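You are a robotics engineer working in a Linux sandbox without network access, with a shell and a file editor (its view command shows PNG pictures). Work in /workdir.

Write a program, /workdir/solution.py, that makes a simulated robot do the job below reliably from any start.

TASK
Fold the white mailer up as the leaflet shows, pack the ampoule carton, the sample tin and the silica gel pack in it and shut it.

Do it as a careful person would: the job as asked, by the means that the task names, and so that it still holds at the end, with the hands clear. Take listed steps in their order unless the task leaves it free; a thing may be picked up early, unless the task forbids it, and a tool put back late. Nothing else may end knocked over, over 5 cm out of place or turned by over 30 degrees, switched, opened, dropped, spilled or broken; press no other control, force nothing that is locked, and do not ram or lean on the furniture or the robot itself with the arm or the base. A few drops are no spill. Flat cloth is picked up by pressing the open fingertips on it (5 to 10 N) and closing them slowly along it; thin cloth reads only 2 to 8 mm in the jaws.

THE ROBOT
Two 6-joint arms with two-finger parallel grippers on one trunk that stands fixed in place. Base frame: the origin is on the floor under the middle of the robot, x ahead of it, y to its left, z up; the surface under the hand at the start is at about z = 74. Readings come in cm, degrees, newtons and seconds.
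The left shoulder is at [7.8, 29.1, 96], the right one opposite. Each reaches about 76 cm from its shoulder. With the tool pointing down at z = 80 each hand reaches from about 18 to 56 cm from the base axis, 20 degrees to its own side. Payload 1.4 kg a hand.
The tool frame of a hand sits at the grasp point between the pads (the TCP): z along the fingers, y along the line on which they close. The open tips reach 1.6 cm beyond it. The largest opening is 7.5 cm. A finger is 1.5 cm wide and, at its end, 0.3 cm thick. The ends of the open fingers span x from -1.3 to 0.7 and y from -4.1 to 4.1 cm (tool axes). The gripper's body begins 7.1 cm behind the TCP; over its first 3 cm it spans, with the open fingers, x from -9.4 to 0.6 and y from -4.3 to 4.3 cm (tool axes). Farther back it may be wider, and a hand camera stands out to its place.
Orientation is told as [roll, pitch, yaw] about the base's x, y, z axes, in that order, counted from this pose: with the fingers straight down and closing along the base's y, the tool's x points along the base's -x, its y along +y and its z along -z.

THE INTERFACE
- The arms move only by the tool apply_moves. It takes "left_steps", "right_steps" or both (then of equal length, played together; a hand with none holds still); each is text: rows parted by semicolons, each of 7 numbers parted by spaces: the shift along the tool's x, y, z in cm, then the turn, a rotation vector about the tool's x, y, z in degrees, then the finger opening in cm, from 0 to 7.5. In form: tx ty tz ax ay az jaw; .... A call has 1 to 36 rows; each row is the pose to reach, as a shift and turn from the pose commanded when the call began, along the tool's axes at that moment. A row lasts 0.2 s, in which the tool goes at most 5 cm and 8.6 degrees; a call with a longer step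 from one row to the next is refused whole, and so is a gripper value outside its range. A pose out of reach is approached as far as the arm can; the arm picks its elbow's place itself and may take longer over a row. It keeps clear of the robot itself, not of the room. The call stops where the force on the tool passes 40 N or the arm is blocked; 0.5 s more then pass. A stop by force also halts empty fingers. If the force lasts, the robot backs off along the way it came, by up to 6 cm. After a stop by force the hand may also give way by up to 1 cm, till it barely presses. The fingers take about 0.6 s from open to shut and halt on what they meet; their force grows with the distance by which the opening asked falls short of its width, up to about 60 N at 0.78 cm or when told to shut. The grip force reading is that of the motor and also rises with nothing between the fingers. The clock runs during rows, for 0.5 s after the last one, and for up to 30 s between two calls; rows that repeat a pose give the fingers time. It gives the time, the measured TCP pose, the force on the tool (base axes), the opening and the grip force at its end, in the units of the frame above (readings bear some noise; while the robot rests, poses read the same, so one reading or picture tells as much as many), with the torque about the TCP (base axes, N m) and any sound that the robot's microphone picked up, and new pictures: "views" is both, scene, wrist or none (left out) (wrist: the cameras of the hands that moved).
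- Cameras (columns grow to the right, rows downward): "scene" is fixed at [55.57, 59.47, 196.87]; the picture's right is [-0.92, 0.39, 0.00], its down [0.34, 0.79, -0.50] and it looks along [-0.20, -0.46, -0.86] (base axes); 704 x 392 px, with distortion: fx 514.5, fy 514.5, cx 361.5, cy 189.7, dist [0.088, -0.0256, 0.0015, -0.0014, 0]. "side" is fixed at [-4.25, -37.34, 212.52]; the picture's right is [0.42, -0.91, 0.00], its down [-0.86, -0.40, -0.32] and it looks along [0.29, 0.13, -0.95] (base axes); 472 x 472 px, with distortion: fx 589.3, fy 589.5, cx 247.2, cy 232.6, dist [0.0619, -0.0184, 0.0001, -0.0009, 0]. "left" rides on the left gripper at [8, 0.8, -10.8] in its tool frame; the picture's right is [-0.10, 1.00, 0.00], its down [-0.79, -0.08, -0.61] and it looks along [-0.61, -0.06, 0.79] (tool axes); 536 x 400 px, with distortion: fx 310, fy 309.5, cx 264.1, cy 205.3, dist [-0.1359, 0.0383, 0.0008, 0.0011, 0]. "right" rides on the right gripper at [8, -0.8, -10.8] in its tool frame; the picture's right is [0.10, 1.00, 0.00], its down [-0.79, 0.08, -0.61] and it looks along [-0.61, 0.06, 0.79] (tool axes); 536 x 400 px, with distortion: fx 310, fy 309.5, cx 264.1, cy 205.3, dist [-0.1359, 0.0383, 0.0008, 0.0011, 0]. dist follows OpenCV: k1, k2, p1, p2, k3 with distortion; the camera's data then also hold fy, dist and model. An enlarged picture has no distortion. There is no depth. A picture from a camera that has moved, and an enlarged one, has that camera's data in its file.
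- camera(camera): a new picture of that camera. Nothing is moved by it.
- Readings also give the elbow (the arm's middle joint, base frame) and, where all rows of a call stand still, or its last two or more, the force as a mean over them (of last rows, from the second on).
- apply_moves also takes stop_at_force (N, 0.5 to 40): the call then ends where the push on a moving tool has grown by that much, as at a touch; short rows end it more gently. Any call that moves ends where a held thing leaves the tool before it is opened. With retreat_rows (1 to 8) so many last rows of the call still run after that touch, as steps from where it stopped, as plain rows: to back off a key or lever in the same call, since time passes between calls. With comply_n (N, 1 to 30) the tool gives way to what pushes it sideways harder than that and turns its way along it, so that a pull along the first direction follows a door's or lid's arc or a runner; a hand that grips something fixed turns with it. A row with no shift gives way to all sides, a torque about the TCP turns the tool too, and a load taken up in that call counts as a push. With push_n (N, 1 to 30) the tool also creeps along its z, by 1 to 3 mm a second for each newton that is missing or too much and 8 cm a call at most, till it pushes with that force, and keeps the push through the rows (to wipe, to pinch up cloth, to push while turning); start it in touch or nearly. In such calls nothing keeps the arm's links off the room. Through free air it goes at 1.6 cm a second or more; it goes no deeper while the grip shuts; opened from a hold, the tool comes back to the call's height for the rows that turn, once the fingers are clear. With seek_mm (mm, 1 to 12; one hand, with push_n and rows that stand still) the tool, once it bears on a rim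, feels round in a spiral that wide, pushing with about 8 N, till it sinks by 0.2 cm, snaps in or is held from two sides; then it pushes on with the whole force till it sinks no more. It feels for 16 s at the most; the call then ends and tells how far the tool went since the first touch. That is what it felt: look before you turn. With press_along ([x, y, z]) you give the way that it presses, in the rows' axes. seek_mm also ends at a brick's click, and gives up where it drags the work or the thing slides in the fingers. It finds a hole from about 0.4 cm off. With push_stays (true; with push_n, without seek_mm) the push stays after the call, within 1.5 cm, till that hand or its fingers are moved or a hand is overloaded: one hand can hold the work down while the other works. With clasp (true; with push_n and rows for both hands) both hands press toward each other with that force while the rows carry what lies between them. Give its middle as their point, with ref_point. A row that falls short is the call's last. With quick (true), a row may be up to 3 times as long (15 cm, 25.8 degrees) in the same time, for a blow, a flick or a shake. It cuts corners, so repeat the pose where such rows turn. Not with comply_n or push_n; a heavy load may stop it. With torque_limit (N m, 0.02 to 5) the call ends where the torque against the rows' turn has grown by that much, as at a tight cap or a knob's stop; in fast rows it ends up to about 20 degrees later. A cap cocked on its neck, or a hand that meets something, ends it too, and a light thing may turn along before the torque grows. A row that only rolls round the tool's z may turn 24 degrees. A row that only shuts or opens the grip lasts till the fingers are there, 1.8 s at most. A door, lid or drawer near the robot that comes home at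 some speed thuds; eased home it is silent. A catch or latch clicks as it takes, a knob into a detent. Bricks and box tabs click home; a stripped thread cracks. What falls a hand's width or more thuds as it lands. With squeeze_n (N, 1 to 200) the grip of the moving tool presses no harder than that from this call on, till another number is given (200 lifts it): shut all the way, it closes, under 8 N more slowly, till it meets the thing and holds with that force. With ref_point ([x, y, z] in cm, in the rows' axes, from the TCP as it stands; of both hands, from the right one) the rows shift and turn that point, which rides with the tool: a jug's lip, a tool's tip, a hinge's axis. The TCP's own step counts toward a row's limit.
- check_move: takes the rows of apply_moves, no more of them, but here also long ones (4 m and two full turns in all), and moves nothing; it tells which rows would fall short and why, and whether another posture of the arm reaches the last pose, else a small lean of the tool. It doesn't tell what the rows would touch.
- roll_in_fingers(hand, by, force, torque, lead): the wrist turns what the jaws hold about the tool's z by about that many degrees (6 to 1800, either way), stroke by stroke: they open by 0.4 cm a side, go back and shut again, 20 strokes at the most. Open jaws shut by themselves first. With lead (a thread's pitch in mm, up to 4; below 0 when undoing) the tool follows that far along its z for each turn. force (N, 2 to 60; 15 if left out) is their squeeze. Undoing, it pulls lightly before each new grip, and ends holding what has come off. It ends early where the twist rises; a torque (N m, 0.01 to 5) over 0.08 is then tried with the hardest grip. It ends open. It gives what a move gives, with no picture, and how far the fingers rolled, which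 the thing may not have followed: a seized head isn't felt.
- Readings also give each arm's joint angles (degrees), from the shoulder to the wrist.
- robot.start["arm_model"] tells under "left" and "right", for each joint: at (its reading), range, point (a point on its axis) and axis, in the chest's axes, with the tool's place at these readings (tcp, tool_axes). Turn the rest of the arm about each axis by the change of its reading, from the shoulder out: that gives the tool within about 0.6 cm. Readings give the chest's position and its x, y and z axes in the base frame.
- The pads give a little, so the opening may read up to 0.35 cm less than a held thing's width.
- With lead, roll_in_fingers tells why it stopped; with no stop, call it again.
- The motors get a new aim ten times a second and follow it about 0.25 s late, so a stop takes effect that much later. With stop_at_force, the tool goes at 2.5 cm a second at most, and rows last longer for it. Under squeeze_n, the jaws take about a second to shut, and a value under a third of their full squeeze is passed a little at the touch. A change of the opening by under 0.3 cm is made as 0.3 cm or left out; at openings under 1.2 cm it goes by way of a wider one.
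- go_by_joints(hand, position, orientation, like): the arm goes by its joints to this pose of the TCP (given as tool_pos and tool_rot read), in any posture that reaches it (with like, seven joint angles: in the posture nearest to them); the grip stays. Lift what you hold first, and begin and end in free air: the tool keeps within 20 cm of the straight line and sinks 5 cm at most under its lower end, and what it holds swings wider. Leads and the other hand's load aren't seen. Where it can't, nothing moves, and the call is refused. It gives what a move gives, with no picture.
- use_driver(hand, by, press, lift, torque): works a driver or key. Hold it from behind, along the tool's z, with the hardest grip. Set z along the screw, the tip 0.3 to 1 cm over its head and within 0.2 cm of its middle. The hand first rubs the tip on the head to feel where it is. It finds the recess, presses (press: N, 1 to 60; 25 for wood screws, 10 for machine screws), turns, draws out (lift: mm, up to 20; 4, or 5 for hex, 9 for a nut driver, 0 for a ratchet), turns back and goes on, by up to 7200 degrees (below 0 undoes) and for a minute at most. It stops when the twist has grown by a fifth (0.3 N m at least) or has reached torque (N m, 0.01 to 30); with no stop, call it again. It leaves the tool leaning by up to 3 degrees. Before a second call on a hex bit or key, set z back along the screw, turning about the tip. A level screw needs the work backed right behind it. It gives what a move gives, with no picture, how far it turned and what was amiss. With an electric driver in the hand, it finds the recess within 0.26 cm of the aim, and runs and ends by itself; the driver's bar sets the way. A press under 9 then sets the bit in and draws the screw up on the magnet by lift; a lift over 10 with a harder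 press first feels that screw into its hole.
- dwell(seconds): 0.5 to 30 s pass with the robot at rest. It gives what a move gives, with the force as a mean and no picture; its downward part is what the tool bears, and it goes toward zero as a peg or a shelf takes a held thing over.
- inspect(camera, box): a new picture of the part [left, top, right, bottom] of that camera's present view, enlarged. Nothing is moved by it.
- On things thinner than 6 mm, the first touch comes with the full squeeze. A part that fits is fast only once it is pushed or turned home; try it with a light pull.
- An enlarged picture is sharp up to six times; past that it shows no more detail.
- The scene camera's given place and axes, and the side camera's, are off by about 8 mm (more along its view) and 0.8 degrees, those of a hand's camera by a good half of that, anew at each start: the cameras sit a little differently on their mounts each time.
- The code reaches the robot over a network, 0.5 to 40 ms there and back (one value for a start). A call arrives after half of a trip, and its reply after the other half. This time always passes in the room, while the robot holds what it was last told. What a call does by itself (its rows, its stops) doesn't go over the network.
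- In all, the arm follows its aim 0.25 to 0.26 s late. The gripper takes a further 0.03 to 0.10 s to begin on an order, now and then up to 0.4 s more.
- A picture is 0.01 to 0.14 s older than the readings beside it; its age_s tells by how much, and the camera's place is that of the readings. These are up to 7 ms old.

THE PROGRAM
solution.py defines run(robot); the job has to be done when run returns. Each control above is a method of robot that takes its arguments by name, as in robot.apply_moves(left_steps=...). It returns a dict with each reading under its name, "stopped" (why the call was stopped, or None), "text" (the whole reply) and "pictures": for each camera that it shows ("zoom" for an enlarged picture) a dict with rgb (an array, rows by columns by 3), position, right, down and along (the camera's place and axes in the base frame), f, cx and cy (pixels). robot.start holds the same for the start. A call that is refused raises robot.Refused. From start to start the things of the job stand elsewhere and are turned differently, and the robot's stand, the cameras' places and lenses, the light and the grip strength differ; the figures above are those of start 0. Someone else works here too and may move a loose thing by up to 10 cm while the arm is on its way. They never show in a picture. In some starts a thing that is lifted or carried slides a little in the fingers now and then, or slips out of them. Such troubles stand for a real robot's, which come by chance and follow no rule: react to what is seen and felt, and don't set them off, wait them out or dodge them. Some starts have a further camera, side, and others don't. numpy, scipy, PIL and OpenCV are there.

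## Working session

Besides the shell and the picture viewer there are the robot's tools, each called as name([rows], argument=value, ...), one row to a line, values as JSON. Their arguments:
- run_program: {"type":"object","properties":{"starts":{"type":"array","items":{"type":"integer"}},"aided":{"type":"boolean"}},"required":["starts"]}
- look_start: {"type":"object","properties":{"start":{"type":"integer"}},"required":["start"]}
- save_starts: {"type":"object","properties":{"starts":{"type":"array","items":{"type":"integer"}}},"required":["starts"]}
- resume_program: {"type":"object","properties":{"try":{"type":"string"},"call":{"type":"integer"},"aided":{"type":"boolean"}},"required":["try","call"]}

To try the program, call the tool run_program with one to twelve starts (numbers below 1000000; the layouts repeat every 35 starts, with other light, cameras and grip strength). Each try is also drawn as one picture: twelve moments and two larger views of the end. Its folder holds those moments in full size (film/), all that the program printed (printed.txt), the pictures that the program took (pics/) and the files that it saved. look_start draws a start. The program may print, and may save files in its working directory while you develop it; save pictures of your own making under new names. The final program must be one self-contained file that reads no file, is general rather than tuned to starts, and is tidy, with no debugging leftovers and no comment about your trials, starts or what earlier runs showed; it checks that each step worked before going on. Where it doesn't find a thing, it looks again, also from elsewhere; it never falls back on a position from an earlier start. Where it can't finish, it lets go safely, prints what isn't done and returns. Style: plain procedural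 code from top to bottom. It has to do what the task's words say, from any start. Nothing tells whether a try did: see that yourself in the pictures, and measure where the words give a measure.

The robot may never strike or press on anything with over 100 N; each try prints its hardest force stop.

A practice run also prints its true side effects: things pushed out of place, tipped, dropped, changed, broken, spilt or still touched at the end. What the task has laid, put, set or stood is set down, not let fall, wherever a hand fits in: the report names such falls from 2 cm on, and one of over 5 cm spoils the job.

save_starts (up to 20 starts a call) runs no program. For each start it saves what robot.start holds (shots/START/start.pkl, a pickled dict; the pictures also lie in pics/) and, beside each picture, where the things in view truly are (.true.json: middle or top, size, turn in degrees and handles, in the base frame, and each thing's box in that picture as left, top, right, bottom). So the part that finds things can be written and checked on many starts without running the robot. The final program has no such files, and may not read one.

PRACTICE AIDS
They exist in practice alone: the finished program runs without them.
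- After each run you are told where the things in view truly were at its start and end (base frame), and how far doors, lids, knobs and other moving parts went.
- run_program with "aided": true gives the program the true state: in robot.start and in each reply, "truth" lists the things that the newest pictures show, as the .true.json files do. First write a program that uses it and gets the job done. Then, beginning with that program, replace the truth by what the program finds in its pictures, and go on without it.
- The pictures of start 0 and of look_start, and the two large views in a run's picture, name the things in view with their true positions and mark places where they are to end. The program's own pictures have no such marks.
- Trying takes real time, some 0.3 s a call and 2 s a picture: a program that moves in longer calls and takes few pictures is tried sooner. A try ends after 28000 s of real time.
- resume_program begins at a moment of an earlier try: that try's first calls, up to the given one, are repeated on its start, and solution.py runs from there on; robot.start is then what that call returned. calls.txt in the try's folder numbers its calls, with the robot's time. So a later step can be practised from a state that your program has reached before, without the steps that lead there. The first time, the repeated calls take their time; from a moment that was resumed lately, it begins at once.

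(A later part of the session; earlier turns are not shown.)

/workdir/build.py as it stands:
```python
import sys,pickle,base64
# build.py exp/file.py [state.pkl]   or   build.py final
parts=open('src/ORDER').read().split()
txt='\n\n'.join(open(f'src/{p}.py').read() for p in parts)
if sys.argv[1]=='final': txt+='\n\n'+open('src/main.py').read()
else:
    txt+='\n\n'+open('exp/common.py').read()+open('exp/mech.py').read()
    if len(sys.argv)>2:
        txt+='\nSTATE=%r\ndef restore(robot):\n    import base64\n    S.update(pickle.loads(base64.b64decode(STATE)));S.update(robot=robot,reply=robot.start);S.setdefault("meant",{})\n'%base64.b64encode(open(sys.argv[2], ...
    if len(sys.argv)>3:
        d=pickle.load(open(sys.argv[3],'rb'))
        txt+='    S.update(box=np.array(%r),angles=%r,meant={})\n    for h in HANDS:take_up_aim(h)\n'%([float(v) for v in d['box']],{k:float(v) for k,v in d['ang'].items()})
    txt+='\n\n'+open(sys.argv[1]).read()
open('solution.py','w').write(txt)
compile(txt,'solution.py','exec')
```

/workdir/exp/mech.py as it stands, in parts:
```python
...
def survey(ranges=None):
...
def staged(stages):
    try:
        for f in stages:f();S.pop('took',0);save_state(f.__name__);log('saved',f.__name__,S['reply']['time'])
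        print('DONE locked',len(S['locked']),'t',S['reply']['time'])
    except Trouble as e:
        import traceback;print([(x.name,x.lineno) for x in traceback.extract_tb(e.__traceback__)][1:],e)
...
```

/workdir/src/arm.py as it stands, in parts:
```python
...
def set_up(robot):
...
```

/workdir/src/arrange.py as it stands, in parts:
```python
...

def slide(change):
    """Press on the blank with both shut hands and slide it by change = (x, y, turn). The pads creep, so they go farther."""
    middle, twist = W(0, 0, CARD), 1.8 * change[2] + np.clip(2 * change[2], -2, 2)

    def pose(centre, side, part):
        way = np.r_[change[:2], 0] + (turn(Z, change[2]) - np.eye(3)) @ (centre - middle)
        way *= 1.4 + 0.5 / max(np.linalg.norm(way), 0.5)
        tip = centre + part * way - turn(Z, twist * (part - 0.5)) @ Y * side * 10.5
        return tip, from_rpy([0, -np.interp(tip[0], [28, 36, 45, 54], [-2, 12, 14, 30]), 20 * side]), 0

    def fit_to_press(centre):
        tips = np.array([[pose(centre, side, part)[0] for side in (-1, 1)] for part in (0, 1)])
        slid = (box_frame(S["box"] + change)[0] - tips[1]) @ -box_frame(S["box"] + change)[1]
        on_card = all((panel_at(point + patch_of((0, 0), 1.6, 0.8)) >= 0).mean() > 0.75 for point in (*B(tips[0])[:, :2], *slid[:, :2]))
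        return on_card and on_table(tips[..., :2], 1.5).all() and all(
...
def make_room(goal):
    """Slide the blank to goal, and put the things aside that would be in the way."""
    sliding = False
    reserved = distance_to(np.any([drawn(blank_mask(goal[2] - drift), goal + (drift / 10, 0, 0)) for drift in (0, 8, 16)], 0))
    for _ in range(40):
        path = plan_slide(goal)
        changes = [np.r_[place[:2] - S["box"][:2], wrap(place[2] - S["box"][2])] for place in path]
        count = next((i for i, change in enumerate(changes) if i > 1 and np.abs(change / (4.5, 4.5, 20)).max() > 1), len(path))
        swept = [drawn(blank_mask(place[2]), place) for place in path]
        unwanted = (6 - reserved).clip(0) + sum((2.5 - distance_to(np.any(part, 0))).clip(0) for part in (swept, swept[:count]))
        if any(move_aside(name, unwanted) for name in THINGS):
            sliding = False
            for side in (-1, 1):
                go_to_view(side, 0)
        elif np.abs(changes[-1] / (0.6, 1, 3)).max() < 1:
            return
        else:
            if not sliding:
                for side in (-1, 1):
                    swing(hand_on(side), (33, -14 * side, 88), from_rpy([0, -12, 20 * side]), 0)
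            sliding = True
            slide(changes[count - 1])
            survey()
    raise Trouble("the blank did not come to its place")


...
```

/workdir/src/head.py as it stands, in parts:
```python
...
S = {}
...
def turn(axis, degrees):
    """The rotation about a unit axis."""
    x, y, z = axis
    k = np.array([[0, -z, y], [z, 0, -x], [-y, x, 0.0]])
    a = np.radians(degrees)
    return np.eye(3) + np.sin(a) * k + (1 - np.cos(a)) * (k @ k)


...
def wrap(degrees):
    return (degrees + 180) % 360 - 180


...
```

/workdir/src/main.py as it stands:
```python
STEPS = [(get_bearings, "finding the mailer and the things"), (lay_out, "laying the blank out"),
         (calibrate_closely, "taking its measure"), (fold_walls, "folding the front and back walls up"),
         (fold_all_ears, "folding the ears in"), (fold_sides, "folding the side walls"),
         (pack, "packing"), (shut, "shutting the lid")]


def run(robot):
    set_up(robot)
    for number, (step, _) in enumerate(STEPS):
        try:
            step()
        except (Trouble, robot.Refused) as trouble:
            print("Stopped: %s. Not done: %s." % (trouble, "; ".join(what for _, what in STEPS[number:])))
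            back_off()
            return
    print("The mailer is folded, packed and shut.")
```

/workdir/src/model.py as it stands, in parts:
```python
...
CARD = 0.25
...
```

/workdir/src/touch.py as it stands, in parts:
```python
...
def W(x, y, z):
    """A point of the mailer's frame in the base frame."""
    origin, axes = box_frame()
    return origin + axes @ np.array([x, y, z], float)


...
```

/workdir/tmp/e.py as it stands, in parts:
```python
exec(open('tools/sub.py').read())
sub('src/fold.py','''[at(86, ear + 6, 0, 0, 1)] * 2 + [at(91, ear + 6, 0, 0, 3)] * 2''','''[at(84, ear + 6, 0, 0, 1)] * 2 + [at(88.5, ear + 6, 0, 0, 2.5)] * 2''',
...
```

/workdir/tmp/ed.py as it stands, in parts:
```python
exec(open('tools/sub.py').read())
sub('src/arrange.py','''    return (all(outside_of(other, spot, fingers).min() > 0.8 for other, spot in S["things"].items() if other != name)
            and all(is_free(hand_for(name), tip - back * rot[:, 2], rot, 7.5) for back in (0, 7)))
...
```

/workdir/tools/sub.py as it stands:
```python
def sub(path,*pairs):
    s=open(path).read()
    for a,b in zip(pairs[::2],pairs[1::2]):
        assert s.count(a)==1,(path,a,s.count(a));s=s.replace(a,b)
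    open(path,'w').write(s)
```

View /workdir/runs/122_start1010/film.png

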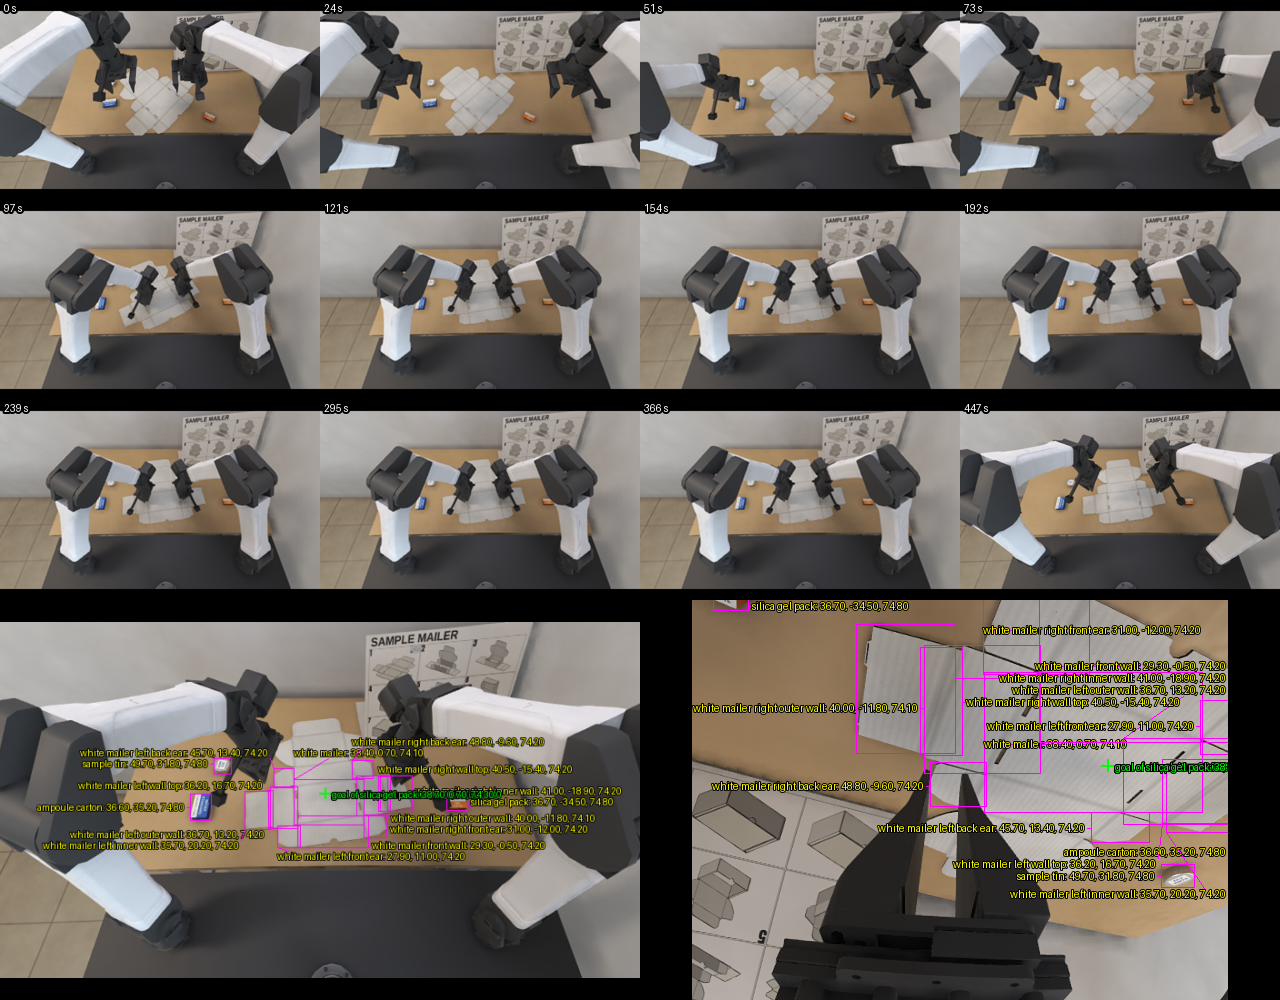

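```bash
cd /workdir && cat exp/full.py; sed -n 1,200p exp/common.py; cat exp/mech.py | head -120
```

```text
def run(robot):
    set_up(robot);S['verbose']=0
    staged([get_bearings,lay_out,calibrate_closely,fold_walls,fold_all_ears,fold_sides,pack,shut])
import pickle, time
np.set_printoptions(precision=2, suppress=True, linewidth=160)
def truth(reply=None):
    return {t['name'].replace('white mailer ',''):t for t in (reply or S['reply']).get('truth',[])}
def true_box(T):
    m=T['white mailer'];c=np.array(m['centre']);a0=m['yaw'];es=[0];ws=[20]
    for k,t in T.items():
        if 'outer wall' in k:
            d=np.array(t['pivot'])-c; sg=1 if 'right' in k else -1
            es.append(wrap(np.degrees(np.arctan2(sg*d[1],sg*d[0]))-a0));ws.append(d@d)
    return np.r_[c[:2],a0+np.average(es,weights=ws)]
def report(tag,cam=None):
    r=S['robot'].camera(camera='scene') if cam else S['reply']
    T=truth(r); m=T.get('white mailer',{})
    print('#',tag,'t',S['reply']['time'],m.get('centre'),m.get('yaw'),m.get('tilt'),{k:round(t['now']) for k,t in T.items() if abs(t.get('now',0))>0.6})
    return T
def extra():
    for l in S['reply']['text'].split('\n'):
        if not l.startswith(('left_','right_','time','chest','head','left joints','right joints')): print('   >>',l)
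def save_state(name):
    pickle.dump({k:v for k,v in S.items() if k not in('robot','reply','took','shots')}|{'sightings':[{k:v for k,v in s.items() if k not in('rgb','white','hidden','tint','light')}|{'rgb':np.zeros((400,536,0))} for s in S['sightings']]},open(name+'.pkl','wb'))
def angs(*names):
    T=truth(); m=T.get('white mailer',{})
    return [T[n]['now'] if n in T else None for n in names],m.get('centre'),m.get('yaw'),m.get('tilt')
def zoom(tag,c=(0,2,4),r=20,cams=('scene','side')):
    ims=[]
    for cam in cams:
        key='cam_'+cam
        if key not in S: S[key]=look(cam)
        sh=S[key];P=W(*c);u=project(sh,P)[0];k=r*sh['f'][0]/np.linalg.norm(P-sh['pose'][0])
        h,w=sh['rgb'].shape[:2]
        rep=S['robot'].inspect(camera=cam,box=[int(max(0,u[0]-k)),int(max(0,u[1]-k)),int(min(w,u[0]+k)),int(min(h,u[1]+k))])
        im=rep['pictures']['zoom']['rgb'];ims.append(cv2.resize(im,(int(500*im.shape[1]/im.shape[0]),500),interpolation=cv2.INTER_AREA))
    cv2.imwrite('z_%s.png'%tag,np.hstack(ims)[...,::-1])
def show(tag,*names):
    a=angs(*names);print('  ',tag,*[x for h in HANDS for x in(h[0],B(tip_pose(h)[0]).round(1),(np.array(S['reply'][h+'_contact_force'])@box_frame()[1]).round().astype(int))],*['-' if v is None else round(v) for v in a[0]],'|',*(a[1] or [])[:2],a[2],a[3] or '')
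def guarded(f):
    def run(robot):
        restore(robot);S['strict']=True
        try: f()
        except Trouble as e:
            import traceback;print([(x.name,x.lineno) for x in traceback.extract_tb(e.__traceback__)],e);show('end');report('end','side');zoom('end',(0,0,4),22)
    return run
def mark(name): save_state(name);print('saved',name,'t',S['reply']['time'])
def peek(hand,tag,c,r):
    sh=look(hand);P=W(*c);u=project(sh,P)[0];k=r*sh['f'][0]/np.linalg.norm(P-sh['pose'][0]);h,w=sh['rgb'].shape[:2]
    rep=S['robot'].inspect(camera=hand,box=[int(max(0,u[0]-k)),int(max(0,u[1]-k)),int(min(w,u[0]+k)),int(min(h,u[1]+k))])
    cv2.imwrite('z_%s.png'%tag,rep['pictures']['zoom']['rgb'][...,::-1])
TNAMES={'front wall':'front','back wall':'back','lid':'lid','tuck flap':'tuck'}
for w,c in(('left','L'),('right','R')):TNAMES.update({w+' outer wall':'wall '+c,w+' wall top':'top '+c,w+' inner wall':'inner '+c,w+' front ear':'front ear '+c,w+' back ear':'back ear '+c,w+' lid wing':'wing '+c})
def abbr(k): return {'wall':'O','wing':'W','top':'T','inner':'I'}.get(k[:-2],''.join(w[0] for w in k[:-2].split()))+k[-1] if k[-1] in 'LR' else k[0].upper() if k in('front','back') else k[0]
import inspect
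real_survey=survey;real_look=look
def look(name,box=None):
    r=S['robot'].camera(camera=name) if box is None else S['robot'].inspect(camera=name,box=[int(v) for v in box])
    S.setdefault('T',{}).update(truth(r));sh=shot_of(name,r['pictures'][name if box is None else 'zoom']);S.setdefault('took',[]).append(sh)
    return sh
def log(*a): print(*a,file=open('detail.txt','a'))
real_fit=fit_mailer
def fit_mailer(*a,**k):
    f=real_fit(*a,**k)
    if 'fit' not in S or S.get('fitn')!=S.get('nsnap') or sum(f['found'].values())>sum(S['fit']['found'].values()):S['fit']=f
    S['fitn']=S.get('nsnap');return f
def survey(ranges=None):
    S['T']={};S['took']=[];old=S['box'].copy();olda=dict(S['angles']);S['nsnap']=S.get('nsnap',0)+1;who=[f.function for f in inspect.stack()[1:4]];who='/'.join([w for w in who if w not in('take_stock','confirm_place','until','<lambda>','staged')][:2]);ok=False
    try: real_survey(ranges);ok=True
    finally:
        T=S['T'];seen={TNAMES[k]:t['now'] for k,t in T.items() if k in TNAMES};tb=true_box(T)+S.get('boxoff',0) if 'white mailer' in T else S['box']
        pickle.dump(dict(tag=who,shots=[{k:v for k,v in s.items() if k not in('white','hidden','tint','light')} for s in S['took']],box=tb,old=old,olda=olda,ranges=ranges,ang={**S['angles'],**seen},seen=list(seen),error=S['error'],arm=S['arm'],tints=S['tints'],
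            q={h:read_joints(h) for h in HANDS},jaw={h:S['reply'][h+'_width'] for h in HANDS}),open('snap%02d.pkl'%S['nsnap'],'wb'))
        e=S['box']-tb;e[2]=wrap(e[2]);A=S['angles'];f=S.get('fit',dict(found={0:0},seen={0:0}))
        bad=['%s%d(true %d)'%(abbr(k),round(A[k]),round(v)) for k,v in seen.items() if abs(A[k]-v)>(9 if k[:3] in('top','inn','win') else 5)]
        line=('%d %s t%.0f'%(S['nsnap'],who,S['reply']['time']),S['box'].round(1),'%d/%d'%(sum(f['found'].values()),sum(f['seen'].values())),' '.join('%s%d'%(abbr(k),round(A[k])) for k in (ranges or {}) if len(ranges)<8),*(['ERR',e.round(1)] if np.abs(e/(.3,.3,1.2)).max()>1 else []),*bad,'' if ok else 'FAILED')
        log(*line,f.get('spread'),{abbr(k):round(v) for k,v in seen.items() if abs(v)>2},T.get('white mailer',{}).get('tilt'))
        if not ok or len(bad)>1 and S.setdefault('nbad',[0]).append(0) is None and len(S['nbad'])<4:print(*line)
def staged(stages):
    try:
        for f in stages:f();S.pop('took',0);save_state(f.__name__);log('saved',f.__name__,S['reply']['time'])
        print('DONE locked',len(S['locked']),'t',S['reply']['time'])
    except Trouble as e:
        import traceback;print([(x.name,x.lineno) for x in traceback.extract_tb(e.__traceback__)][1:],e)
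real_send=send
def trace(tag=''):
    if 'box' not in S:return
    T=truth();m=T.get('white mailer')
    st=[(f.function,f.lineno) for f in inspect.stack()[2:8] if f.function not in('move','send','<lambda>','g','until','staged')]
    ang=' '.join('%s%d'%(abbr(TNAMES[k]),round(t['now'])) for k,t in sorted(T.items()) if k in TNAMES and abs(t['now'])>2.5)
    e=true_box(T)+S.get('boxoff',0)-S['box'] if m else np.zeros(3);e[2]=wrap(e[2]);e[:2]=e[:2]@box_frame()[1][:2,:2]
    fmt=lambda v,d=1:','.join('%.*f'%(d,x) for x in v)
    print('%.0f'%S['reply']['time'],'/'.join('%s:%d'%x for x in st[:2]),*['%s(%s|%s|%.1f,%.0f)'%(h[0].upper(),fmt(B(tip_pose(h)[0])),fmt(force(h)@box_frame()[1],0),S['reply'][h+'_width'],S['reply'][h+'_finger_force']) for h in HANDS],'d',fmt(e),'tilt%d'%m['tilt'] if m and m['tilt'] else '',ang,tag,file=open('trace.txt','a'))
def send(rows,**k):
    try: r=real_send(rows,**k);trace('' if r else 'TOUCH');return r
    except Trouble as e:
        trace('TROUBLE '+str(e)[:70])
        log('TROUBLE t',S['reply']['time'],[(f.function,f.lineno) for f in inspect.stack()[1:5]],[l[:300] for l in S['reply']['text'].split('\n') if 'out of reach' in l or 'stopped' in l],{h:(B(tip_pose(h)[0]).round(1),force(h)) for h in HANDS});raise
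def wshow(tag,names):
    T=truth(S['robot'].camera(camera='scene'));m=T['white mailer']
    print(tag,*[x for h in HANDS for x in(h[0],B(tip_pose(h)[0]).round(1),(force(h)@box_frame()[1]).round().astype(int))],' '.join('%s%d'%(abbr(TNAMES[k]),round(t['now'])) for k,t in T.items() if k in TNAMES and abbr(TNAMES[k]) in names),m['centre'][:2],m['yaw'],m['tilt'] or '')
TN={'carton':'ampoule carton','tin':'sample tin','gel pack':'silica gel pack'}
def spy(name,show=lambda a,r:r):
    f=globals()[name]
    def g(*a,**k):
        try:r=f(*a,**k)
        except Trouble as e:log('  ',name,'TROUBLE',e);raise
        log('  ',name,'t%.0f'%S['reply']['time'],show(a,r));return r
    globals()[name]=g
def thing_err(a,r):
    T=S.get('T',{}).get(TN[a[0]]);p=S['things'].get(a[0])
    if T is None or p is None:return a[0],r,p
    e=p-np.r_[T['centre'][:2],T['yaw']]-S.get('boxoff',0);e[2]=0 if a[0]=='tin' else (e[2]+90)%180-90
    return '%s %s %s err %s tilt %s'%(a[0],r,p.round(1),e.round(1),T.get('tilt'))
def after_cal(a,r):
    if 'white mailer' in S.get('T',{}):S['boxoff']=S['box']-true_box(S['T']);S['boxoff'][2]=wrap(S['boxoff'][2])
    return '%s of %d off %s misfit %s'%(np.array(r),len(a[0]),S.get('boxoff'),np.array([s['misfit'] for s in S['sightings']]).round(1))
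spy('find_thing',thing_err);spy('add_sightings',after_cal);spy('work_place',lambda a,r:(r,S['edges'].ravel()));spy('slide',lambda a,r:a[0]);spy('pick_up',lambda a,r:(a[0],r,S['reply'][hand_for(a[0])+'_width'],float(tip_pose(hand_for(a[0]))[0][2].round(2)),force(hand_for(a[0]))))
spy('set_down',lambda a,r:(a[0],a[1]));spy('seek',lambda a,r:a)
real_move=move
def move(paths,**k):
    if not S.get('slow') or 'stop_at_force' in k or 'push_n' in k:return real_move(paths,**k)
    for i in range(max(map(len,paths.values()))):real_move({h:[p[min(i,len(p)-1)]] for h,p in paths.items()},**k)
    return True
def audit(rows):
    w={h:S['aim'][h][0]+S['aim'][h][1]@(-4.4,0,-16) for h in HANDS};out=[]
    for h in rows:
        o=HANDS[h=='left'];d=S['aim'][h][1].T@unit(w[o]-w[h])
        t=S['robot'].check_move(**{h+'_steps':';'.join('%.2f %.2f %.2f 0 0 0 %.2f'%(*(k*d),np.clip(S['jaw'][h],0,7.5)) for k in (1,2,3,4))})['text']
        m=re.search(r'row [^(]*\([^)]*meet[^)]*\)',t)
        if m:out.append('AUDIT %s dist %.1f %s'%(h,np.linalg.norm(w[o]-w[h]),m.group()[:200]))
    if out:log([(f.function,f.lineno) for f in inspect.stack()[2:7] if f.function not in('move','send')][:2],*out)
_send=send
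def send(rows,**k):
    r=_send(rows,**k)
    if S.get('audit') and 'box' in S:audit(rows)
    return r
```

```bash
cd /workdir && cat > exp/lay.py <<'EOF'
def run(robot):
    set_up(robot);S['verbose']=0
    staged([get_bearings,lay_out])
EOF
python3 build.py exp/lay.py; sed -n 1,400p runs/122_start1010/calls.txt | awk 'NR>95 && NR<135' | cut -c1-260
```

```text
96 133.3 s inspect
97 136.2 s apply_moves
98 137.8 s apply_moves
99 140.1 s apply_moves
100 141.2 s apply_moves
101 141.9 s go_by_joints
102 142.6 s go_by_joints
103 142.7 s camera
104 142.7 s camera
105 142.7 s inspect
106 145.4 s apply_moves
107 147.0 s apply_moves
108 149.3 s apply_moves
109 150.4 s apply_moves
110 151.1 s go_by_joints
111 151.8 s go_by_joints
112 151.8 s camera
113 151.9 s camera
114 151.9 s inspect
115 154.3 s apply_moves
116 155.8 s apply_moves
117 158.2 s apply_moves
118 159.3 s apply_moves
119 160.0 s go_by_joints
120 160.7 s go_by_joints
121 160.7 s camera
122 160.8 s camera
123 160.8 s inspect
124 163.4 s apply_moves
125 164.9 s apply_moves
126 167.3 s apply_moves
127 168.4 s apply_moves
128 169.1 s go_by_joints
129 169.8 s go_by_joints
130 169.8 s camera
131 169.8 s camera
132 169.9 s inspect
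133 172.6 s apply_moves
134 174.1 s apply_moves
```

run_program(starts=[1010], aided=true)

```text
start 1010: the program ran to its end; ended at 189 s after 150 calls; force stops 0; side effects: none; picture: runs/123_start1010/film.png
truly, at the start (base frame, cm): white mailer middle [37.3, 1.3, 74.1], turned -44.0 degrees; ampoule carton middle [36.6, 30.4, 74.8], turned 97.0 degrees; white mailer inside top [37.5, 1.6, 74.3], turned -44.0 degrees; sample tin middle [49.7, 31.8, 74.8], turned -8.0 degrees; silica gel pack middle [27.9, -23.0, 74.8], turned 62.0 degrees; white mailer front wall middle [30.9, -5.3, 74.1], turned to 0.0 degrees (shut 90.0, open 0.0); white mailer right front ear middle [39.4, -13.2, 74.1], turned to -0.0 degrees (shut 90.0, open 0.0); white mailer left front ear middle [22.6, 2.8, 74.1], turned to -0.0 degrees (shut 90.0, open 0.0); white mailer right outer wall middle [46.3, -7.4, 74.1], turned to -0.0 degrees (shut 90.0, open 0.0); white mailer left wall top middle [25.6, 12.5, 74.1], turned to -0.0 degrees (shut 90.0, open 0.0); white mailer left outer wall middle [28.2, 10.0, 74.1], turned to -0.0 degrees (shut 90.0, open 0.0); white mailer left inner wall middle [23.0, 15.0, 74.1], turned to -0.0 degrees (shut 90.0, open 0.0); white mailer right wall top middle [48.9, -9.9, 74.1], turned to 0.0 degrees (shut 90.0, open 0.0); white mailer left back ear middle [35.1, 15.9, 74.1], turned to 0.0 degrees (shut 90.0, open 0.0); white mailer right inner wall middle [51.5, -12.3, 74.1], turned to 0.0 degrees (shut 90.0, open 0.0); white mailer back wall middle [43.6, 7.9, 74.1], turned to -0.0 degrees (shut 90.0, open 0.0)
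truly, at the end (base frame, cm): white mailer middle [38.1, 0.6, 74.2], turned -83.0 degrees; ampoule carton middle [36.6, 35.1, 74.8], turned 180.0 degrees; white mailer inside top [38.5, 0.7, 74.3], turned -83.0 degrees; sample tin middle [49.7, 31.8, 74.8], turned -8.0 degrees; silica gel pack middle [36.7, -34.3, 74.8], turned 90.0 degrees; white mailer right outer wall middle [39.8, -11.9, 74.1], turned to -0.0 degrees (shut 90.0, open 0.0); white mailer left outer wall middle [36.5, 13.1, 74.2], turned to 0.0 degrees (shut 90.0, open 0.0); white mailer right wall top middle [40.2, -15.4, 74.2], turned to 0.2 degrees (shut 90.0, open 0.0); white mailer left wall top middle [36.1, 16.7, 74.2], turned to 0.0 degrees (shut 90.0, open 0.0); white mailer right front ear middle [30.7, -12.0, 74.2], turned to 0.1 degrees (shut 90.0, open 0.0); white mailer left back ear middle [45.6, 13.3, 74.2], turned to 0.0 degrees (shut 90.0, open 0.0); white mailer right inner wall middle [40.7, -18.9, 74.2], turned to 0.1 degrees (shut 90.0, open 0.0); white mailer left inner wall middle [35.6, 20.2, 74.2], turned to 0.0 degrees (shut 90.0, open 0.0); white mailer left front ear middle [27.7, 11.0, 74.2], turned to 0.0 degrees (shut 90.0, open 0.0); white mailer right back ear middle [48.6, -9.7, 74.2], turned to 0.0 degrees (shut 90.0, open 0.0); white mailer back wall middle [47.2, 1.8, 74.1], turned to -0.0 degrees (shut 90.0, open 0.0)
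truly, parts that move: white mailer front wall turns from 90 (shut) to 0 (open) degrees: 0 at the start, 0 to 0.1 on the way, 0.1 at the end; white mailer right front ear turns from 90 (shut) to 0 (open) degrees: -0 at the start, -0 to 0.1 on the way, 0.1 at the end; white mailer left front ear turns from 90 (shut) to 0 (open) degrees: -0 at the start, -0 to -0 on the way, 0 at the end; white mailer right outer wall turns from 90 (shut) to 0 (open) degrees: -0 at the start, -0 to -0 on the way, -0 at the end; white mailer left wall top turns from 90 (shut) to 0 (open) degrees: -0 at the start, -0 to -0 on the way, 0 at the end; white mailer left outer wall turns from 90 (shut) to 0 (open) degrees: -0 at the start, -0 to -0 on the way, 0 at the end; white mailer left inner wall turns from 90 (shut) to 0 (open) degrees: -0 at the start, -0 to -0 on the way, 0 at the end; white mailer right wall top turns from 90 (shut) to 0 (open) degrees: 0 at the start, 0 to 0.2 on the way, 0.2 at the end
DONE locked 0 t 188.8
```

```bash
cd /workdir && cat runs/123_start1010/detail.txt | cut -c1-200; tail -32 runs/123_start1010/trace.txt | cut -c1-200; for d in runs/119_* runs/120_* runs/116_*; do echo $d $(grep -c "^   slide" $d/detail.txt); done
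```

```text
   add_sightings t24 [4 4 1] of 9 off [ 0.05 -0.42 -0.07] misfit [0.1 0.6 0.9 0.2 0.2 0.5 0.3 0.5 0.7]
   find_thing t24 carton True [36.7 30.  97.5] err [0.  0.  0.6] tilt 0
   find_thing t24 gel pack True [ 28.1 -23.5  64.5] err [ 0.1 -0.1  2.6] tilt 0
   find_thing t24 tin True [49.7 31.3  0. ] err [-0.1 -0.1  0. ] tilt 0
saved get_bearings 24.4
   work_place t24 (array([ 38.3,   0. , -85.5]), array([ 20.5, -52.5,  78. ,  57. ]))
   find_thing t34 carton True [36.8 30.1 96. ] err [ 0.1  0.1 -0.9] tilt 0
   pick_up t40 ('carton', (180, 15, 0), 4.14, 74.57, array([ 1.1, -0.6,  3.9]))
   set_down t50 ('carton', array([37.16, 35.  , 74.48]))
   find_thing t50 carton True [37.  34.9  1.5] err [0.3 0.2 1.6] tilt 0
   find_thing t58 gel pack True [ 28.2 -23.6  61.5] err [ 0.2 -0.2 -0.4] tilt 0
   pick_up t63 ('gel pack', (270, 10, 0), 4.92, 74.45, array([-0.8,  0.5, -0.2]))
   set_down t72 ('gel pack', array([ 37.1 , -35.  ,  74.43]))
   find_thing t72 gel pack True [ 36.9 -34.9  88.5] err [ 0.1 -0.2 -1.4] tilt 0
   slide t92 [  0.95   1.12 -17.7 ]
1 make_room/lay_out t92 [ 38.2   2.1 -63.1] 545/628   [0.05 0.05 0.1 ] {} 0
   slide t103 [  0.09  -1.07 -16.39]
2 make_room/lay_out t103 [ 37.7   1.  -76. ] 517/620   [0.05 0.05 0.1 ] {} 0
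   slide t114 [ 0.59 -1.   -9.5 ]
3 make_room/lay_out t114 [ 37.7   0.3 -79.6] 500/601   [0.05 0.05 0.11] {} 0
   slide t124 [ 0.56 -0.33 -5.95]
4 make_room/lay_out t124 [ 38.1   0.3 -81.1] 490/593   [0.05 0.05 0.11] {} 0
   slide t134 [ 0.25 -0.29 -4.39]
5 make_room/lay_out t134 [ 38.1   0.2 -81.7] 495/594   [0.05 0.05 0.11] {} 0
   slide t143 [ 0.19 -0.22 -3.76]
6 make_room/lay_out t143 [ 38.1   0.2 -81.8] 495/592   [0.05 0.05 0.11] {} 0
   slide t152 [ 0.2  -0.19 -3.7 ]
7 make_room/lay_out t152 [ 38.1   0.2 -81.9] 493/588   [0.05 0.05 0.11] {} 0
   slide t161 [ 0.2  -0.18 -3.55]
8 make_room/lay_out t161 [ 38.1   0.1 -82.3] 490/587   [0.05 0.05 0.11] {} 0
   slide t170 [ 0.15 -0.15 -3.17]
9 make_room/lay_out t170 [ 38.1   0.1 -82.3] 489/585   [0.05 0.05 0.11] {} 0
   slide t180 [ 0.16 -0.14 -3.17]
10 make_room/lay_out t180 [ 38.1   0.1 -82.3] 491/590   [0.05 0.05 0.11] {} 0
   slide t189 [ 0.2  -0.13 -3.17]
11 make_room/lay_out t189 [ 38.1   0.1 -82.6] 484/584   [0.05 0.05 0.11] {} 0
saved lay_out 188.8
117 both:1492/slide:1495 L(-10.4,0.7,1.6|0,0,0|0.0,37) R(10.4,-0.7,1.6|-1,1,2|0.0,36) d -0.2,0.0,-0.3   
118 both:1492/slide:1496 L(-10.4,0.7,0.4|0,-1,3|0.0,37) R(10.4,-0.8,0.6|1,-2,10|0.0,36) d -0.2,0.0,-0.3   
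122 both:1492/slide:1497 L(-9.9,2.7,0.4|-1,-4,3|0.0,37) R(10.6,-0.8,0.7|-2,2,5|0.0,36) d 0.0,0.4,-1.8   
123 both:1492/slide:1499 L(-9.0,4.0,7.2|0,-1,-2|0.0,37) R(11.0,-1.9,7.3|-0,1,-1|0.0,36) d 0.0,0.3,-1.6   
127 both:1492/slide:1495 L(-10.4,0.7,1.6|-0,0,0|0.0,38) R(10.4,-0.6,1.6|0,-0,1|0.0,36) d -0.1,0.0,0.0   
129 both:1492/slide:1496 L(-10.4,0.6,0.4|-1,-1,4|0.0,37) R(10.5,-0.7,0.6|0,-1,10|0.0,36) d -0.1,0.0,0.0   
131 both:1492/slide:1497 L(-10.3,1.5,0.3|-2,-3,5|0.0,38) R(10.5,-0.9,0.7|-1,3,5|0.0,36) d -0.1,0.2,-0.7   
132 both:1492/slide:1499 L(-9.4,2.9,7.1|-0,0,-1|0.0,38) R(11.0,-2.1,7.3|0,-0,-1|0.0,35) d 0.0,0.1,-0.7   
136 both:1492/slide:1495 L(-10.5,0.7,1.6|1,1,2|0.0,37) R(10.5,-0.7,1.6|0,0,1|0.0,36) d -0.1,0.0,-0.1   
138 both:1492/slide:1496 L(-10.5,0.6,0.4|2,-1,5|0.0,37) R(10.5,-0.7,0.6|-0,-2,11|0.0,36) d -0.1,0.0,-0.1   
140 both:1492/slide:1497 L(-10.5,1.1,0.3|-3,-4,4|0.0,37) R(10.4,-0.8,0.7|-1,3,6|0.0,37) d -0.1,0.0,-0.1   
141 both:1492/slide:1499 L(-9.5,2.4,7.2|-1,-0,-1|0.0,37) R(10.9,-2.0,7.3|1,0,-2|0.0,36) d -0.1,0.0,-0.3   
146 both:1492/slide:1495 L(-10.4,0.6,1.5|-0,-0,2|0.0,37) R(10.4,-0.7,1.6|-1,-0,1|0.0,36) d -0.1,0.1,-0.2   
147 both:1492/slide:1496 L(-10.4,0.6,0.3|-1,-3,5|0.0,37) R(10.5,-0.8,0.6|1,-2,9|0.0,36) d -0.1,0.1,-0.2   
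149 both:1492/slide:1497 L(-10.4,1.1,0.4|-3,-4,5|0.0,37) R(10.4,-0.9,0.7|-0,3,4|0.0,36) d -0.1,0.1,-0.2   
151 both:1492/slide:1499 L(-9.6,2.5,7.2|1,0,-0|0.0,37) R(10.8,-1.9,7.3|1,-1,-0|0.0,36) d -0.1,0.1,-0.3   
155 both:1492/slide:1495 L(-10.5,0.7,1.6|-0,1,1|0.0,37) R(10.5,-0.7,1.6|0,-1,1|0.0,36) d -0.1,0.1,-0.1   
156 both:1492/slide:1496 L(-10.5,0.6,0.4|-2,-1,5|0.0,38) R(10.5,-0.7,0.6|1,-1,10|0.0,35) d -0.1,0.1,-0.1   
159 both:1492/slide:1497 L(-10.3,1.5,0.4|-2,-4,4|0.0,37) R(10.4,-0.8,0.7|-1,3,5|0.0,35) d -0.1,0.2,-0.4   
160 both:1492/slide:1499 L(-9.7,2.5,7.2|0,0,-1|0.0,37) R(10.7,-1.8,7.3|-0,-0,-1|0.0,36) d -0.1,0.1,-0.4   
164 both:1492/slide:1495 L(-10.3,0.7,1.6|0,0,0|0.0,37) R(10.5,-0.7,1.7|-1,-1,0|0.0,36) d -0.1,0.0,-0.0   
166 both:1492/slide:1496 L(-10.4,0.7,0.4|-1,-1,4|0.0,37) R(10.6,-0.7,0.6|0,-1,8|0.0,36) d -0.1,0.0,-0.0   
168 both:1492/slide:1497 L(-10.5,0.9,0.3|-1,-4,6|0.0,38) R(10.4,-0.8,0.6|1,1,6|0.0,36) d -0.1,0.0,-0.0   
169 both:1492/slide:1499 L(-9.8,2.3,7.2|0,-0,-1|0.0,37) R(10.8,-1.8,7.3|0,0,-2|0.0,36) d -0.1,0.0,-0.0   
173 both:1492/slide:1495 L(-10.4,0.7,1.6|0,1,1|0.0,37) R(10.5,-0.7,1.5|-0,-1,1|0.0,35) d -0.1,0.0,-0.0   
175 both:1492/slide:1496 L(-10.4,0.6,0.4|-1,-2,4|0.0,37) R(10.5,-0.7,0.6|-1,0,11|0.0,36) d -0.1,0.0,-0.0   
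177 both:1492/slide:1497 L(-10.5,1.0,0.3|-1,-4,4|0.0,37) R(10.4,-0.8,0.6|0,3,7|0.0,36) d -0.1,0.0,-0.0   
178 both:1492/slide:1499 L(-9.8,2.3,7.1|0,0,-0|0.0,37) R(10.8,-1.9,7.3|-0,1,-2|0.0,36) d -0.0,0.0,-0.3   
182 both:1492/slide:1495 L(-10.4,0.6,1.6|0,0,0|0.0,38) R(10.4,-0.6,1.6|1,0,2|0.0,36) d -0.0,0.1,-0.3   
184 both:1492/slide:1496 L(-10.5,0.6,0.4|-2,-1,3|0.0,38) R(10.4,-0.7,0.6|-0,-2,10|0.0,35) d -0.0,0.1,-0.3   
186 both:1492/slide:1497 L(-10.5,1.1,0.3|1,-2,6|0.0,37) R(10.3,-0.8,0.6|-0,2,7|0.0,36) d -0.0,0.1,-0.1   
187 both:1492/slide:1499 L(-9.9,2.4,7.1|0,1,-1|0.0,37) R(10.7,-1.7,7.3|-0,0,-2|0.0,36) d -0.0,0.1,-0.1   
runs/119_start108 3
runs/119_start128 2
runs/119_start129 2
runs/119_start130 9
runs/119_start132 2
runs/119_start133 2
runs/119_start134 3
runs/120_start108 3
runs/120_start135 20
runs/120_start136 2
runs/120_start137 3
runs/120_start138 3
runs/120_start139 3
runs/116_start112 3
runs/116_start120 2
runs/116_start123 3
runs/116_start124 1
runs/116_start125 12
runs/116_start126 11
runs/116_start127 5
runs/116_start128 2
```

```bash
cd /workdir && for d in runs/120_start135 runs/116_start125 runs/116_start126 runs/119_start130; do echo $d; grep -A1 "^   slide" $d/detail.txt | grep -v '^--' | paste - - | awk '{print}' | sed -e 's/make_room.lay_out//' -e 's/\] [0-9]*\/[0-9]* .*/]/' | cut -c1-110; done; grep -n "def bring" -A32 src/*.py
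```

```text
runs/120_start135
   slide t94 [  1.06   0.91 -17.75]	1  t94 [ 38.4   2.1 -62.9]
   slide t105 [ -0.09  -1.09 -16.58]	2  t105 [ 37.7   1.1 -75.6]
   slide t115 [ 0.55 -1.08 -9.89]	3  t115 [ 37.8   0.4 -79.6]
   slide t126 [ 0.47 -0.37 -5.92]	4  t126 [ 38.    0.3 -80.7]
   slide t136 [ 0.29 -0.32 -4.79]	5  t136 [ 38.1   0.2 -81.6]
   slide t145 [ 0.17 -0.24 -3.92]	6  t145 [ 38.2   0.2 -81.8]
   slide t155 [ 0.14 -0.22 -3.71]	7  t155 [ 38.1   0.2 -81.8]
   slide t164 [ 0.17 -0.21 -3.71]	8  t164 [ 38.1   0.2 -81.8]
   slide t174 [ 0.16 -0.21 -3.69]	9  t174 [ 38.1   0.2 -82. ]
   slide t183 [ 0.18 -0.16 -3.52]	10  t183 [ 38.1   0.2 -82. ]
   slide t192 [ 0.19 -0.16 -3.5 ]	11  t192 [ 38.1   0.1 -82.1]
   slide t202 [ 0.21 -0.13 -3.44]	12  t202 [ 38.1   0.1 -82.3]
   slide t212 [ 0.19 -0.12 -3.16]	13  t212 [ 38.1   0.1 -82.3]
   slide t221 [ 0.22 -0.1  -3.19]	14  t221 [ 38.1   0.1 -82.3]
   slide t231 [ 0.22 -0.09 -3.15]	15  t231 [ 38.1   0.1 -82.4]
   slide t240 [ 0.22 -0.09 -3.07]	16  t240 [ 38.1   0.1 -82.6]
   slide t365 [-1.32  3.17 18.27]	24 make_room/bring t365 [ 32.8   4.9 -70.7]
   slide t376 [ 3.66 -1.87 -0.33]	25 make_room/bring t376 [ 37.    2.7 -70.6]
   slide t388 [  1.52  -2.72 -18.41]	26 make_room/bring t388 [ 37.5   0.1 -84.8]
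   slide t399 [ 0.95 -0.1  -4.23]	27 make_room/bring t399 [ 38.1   0.2 -86.4]
runs/116_start125
   slide t114 [ 3.47  1.48 18.48]	1  t114 [ 37.1  -1.1 159.4]
   slide t126 [ 1.25  0.57 19.08]	2  t126 [ 37.8  -0.7 169.9]
   slide t137 [ 0.54  0.19 14.56]	3  t137 [  38.    -0.6 -183.2]
   slide t148 [ 0.31 -0.95 19.66]	4  t148 [  37.7   -1.8 -169.5]
   slide t160 [ 0.65 -0.71 18.01]	5  t160 [  38.5   -2.7 -156.5]
   slide t171 [-0.18  0.16 16.99]	6  t171 [  38.1   -2.4 -144.2]
   slide t182 [ 0.17 -0.15 16.67]	7  t182 [  38.    -2.7 -129.8]
   slide t193 [ 0.26  0.17 14.29]	8  t193 [  38.1   -2.5 -116.3]
   slide t204 [ 0.16 -0.04 18.75]	9  t204 [ 37.6  -2.5 -99.4]
   slide t214 [ 0.71 -0.02 13.93]	10  t214 [ 37.7  -2.7 -90.1]
   slide t224 [0.6  0.17 4.55]	11  t224 [ 37.9  -2.6 -89.1]
   slide t233 [0.41 0.08 3.61]	12  t233 [ 38.   -2.6 -88.3]
runs/116_start126
   slide t46 [ -3.34  -2.58 -17.47]	1  t46 [42.9 -1.3 11.8]
   slide t58 [ -2.64  -0.67 -19.28]	2  t58 [40.4 -2.3 -5.5]
   slide t69 [ -2.08   0.32 -14.05]	3  t69 [ 38.5  -2.1 -17.3]
   slide t80 [ -0.2    0.13 -14.21]	4  t80 [ 38.4  -2.  -26.8]
   slide t90 [ -0.06  -0.05 -16.67]	5  t90 [ 38.3  -2.  -39.1]
   slide t101 [  0.01   0.05 -16.44]	6  t101 [ 38.4  -2.  -52.7]
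   slide t113 [  1.91   0.99 -14.81]	7  t113 [ 39.9  -1.  -64.9]
   slide t124 [  0.38   1.01 -14.6 ]	8  t124 [ 40.6   0.2 -79.2]
   slide t135 [-0.33 -0.17 -6.25]	9  t135 [ 40.4   0.  -83.4]
   slide t260 [-2.63  0.65 -1.79]	17 make_room/bring t260 [ 39.3  -0.2 -89.5]
   slide t269 [-0.8   0.25  0.53]	18 make_room/bring t269 [ 39.   -0.1 -88.9]
runs/119_start130
   slide t103 [ -3.75   3.89 -19.1 ]	1  t103 [ 42.2 -17.8   4.6]
   slide t116 [ -2.92   2.81 -18.12]	2  t116 [ 39.9 -14.9  -9.4]
   slide t129 [ -1.59   2.93 -16.05]	3  t129 [ 38.6 -11.9 -25.6]
   slide t143 [ -0.3    2.93 -17.94]	4  t143 [ 38.3  -9.1 -40.5]
   slide t155 [  0.02   3.12 -15.04]	5  t155 [ 38.2  -5.9 -54.5]
   slide t168 [  0.1    2.92 -18.99]	6  t168 [ 37.9  -2.7 -72.1]
   slide t180 [  0.39  -0.29 -13.35]	7  t180 [ 38.4  -2.9 -79.5]
   slide t190 [-0.05 -0.15 -5.98]	8  t190 [ 38.5  -2.9 -81.7]
   slide t200 [-0.23 -0.12 -3.83]	9  t200 [ 38.5  -2.9 -82.7]
src/fold.py:13:def bring(x, heading, slack):
src/fold.py-14-    """Bring the mailer back before the robot if it has drifted or been moved by more than slack."""
src/fold.py-15-    goal = np.array([x, S["work"][1], heading])
src/fold.py-16-    if np.abs(wrap(S["box"] - goal) / (1, 1.5, 3.5)).max() > slack:
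src/fold.py-17-        if S["angles"]["front"] < 60:
src/fold.py-18-            make_room(goal)
src/fold.py-19-        else:
src/fold.py-20-            drag(goal, lambda jaw, up: front_grip(1, S["angles"]["front"], jaw, up))
src/fold.py-21-            unpinch("right")
src/fold.py-22-        take_stock()
src/fold.py-23-
src/fold.py-24-
src/fold.py-25-def lift_wing():
src/fold.py-26-    """Bend the left lid wing up by its edge, so that a finger can get under the blank there."""
src/fold.py-27-    bring(S["work"][0], -85.5, 1.5)
src/fold.py-28-    hold("right", 1, 17.5, att(118, 35), 22)
src/fold.py-29-    holding = meant_pose("right")
src/fold.py-30-    rot, jaw, inward, radius = att(90, 20, -14), 3, V(1, 0, 0), 5.67
src/fold.py-31-    corners = tip_corners(rot, jaw)
src/fold.py-32-    lowest = corners[corners[:, 2] < corners[:, 2].min() + 0.3]
src/fold.py-33-    edge = W(-13.88, 19.2, 0) - Z * corners[:, 2].min() - inward * (lowest @ inward).max()
src/fold.py-34-
src/fold.py-35-    def at(angle, overlap, up=0, newtons=0):
src/fold.py-36-        a = np.radians(angle)
src/fold.py-37-        return edge + (radius * (1 - np.cos(a)) + overlap) * inward + (radius * np.sin(a) + up) * Z, rot, jaw, -newtons * Z
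src/fold.py-38-
src/fold.py-39-    def countering(newtons):
src/fold.py-40-        return (*holding[:3], holding[3] - newtons * inward)
src/fold.py-41-
src/fold.py-42-    swing("left", *at(0, -0.35, 6)[:3])
src/fold.py-43-    move({"left": [at(0, -0.35, 0.8)]})
src/fold.py-44-    move({"left": [at(0, -0.35, -0.25), at(0, -0.35, -0.25, 4)]}, step=0.3)
src/fold.py-45-    edge = edge + (tip_pose("left")[0] - edge)[2] * Z
```

```bash
cd /workdir && python3 - <<'EOF'
exec(open('tools/sub.py').read())
sub('src/arrange.py',
'''def slide(change):
    """Press on the blank with both shut hands and slide it by change = (x, y, turn). The pads creep, so they go farther."""
    middle, twist = W(0, 0, CARD), 1.8 * change[2] + np.clip(2 * change[2], -2, 2)

    def pose(centre, side, part):
        way = np.r_[change[:2], 0] + (turn(Z, change[2]) - np.eye(3)) @ (centre - middle)
''','''def slide(change, extra):
    """Press on the blank with both shut hands and slide it by change = (x, y, turn).

    The pads creep, so they go farther. On a table that clings, they go by extra farther still."""
    middle, stroke = W(0, 0, CARD), change + extra
    twist = 1.8 * stroke[2] + np.clip(2 * stroke[2], -2, 2)

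    def pose(centre, side, part):
        way = np.r_[stroke[:2], 0] + (turn(Z, change[2]) - np.eye(3)) @ (centre - middle)
''',
'''    sliding = False
    reserved =''','''    sliding, short = False, np.zeros(3)
    reserved =''',
'''            sliding = True
            slide(changes[count - 1])
            survey()
''','''            sliding, before, change = True, S["box"], changes[count - 1]
            extra = short * (short * change > 0) * (np.abs(change) < (2, 2, 10))
            slide(change, extra)
            survey()
            short = np.clip(change + extra - wrap(S["box"] - before), (-1, -1, -7), (1, 1, 7))
''')
EOF
sed -i "s/spy('slide',lambda a,r:a\[0\])/spy('slide',lambda a,r:(a[0],a[1]))/" exp/common.py; python3 build.py exp/lay.py
```

```text
(no output)
```

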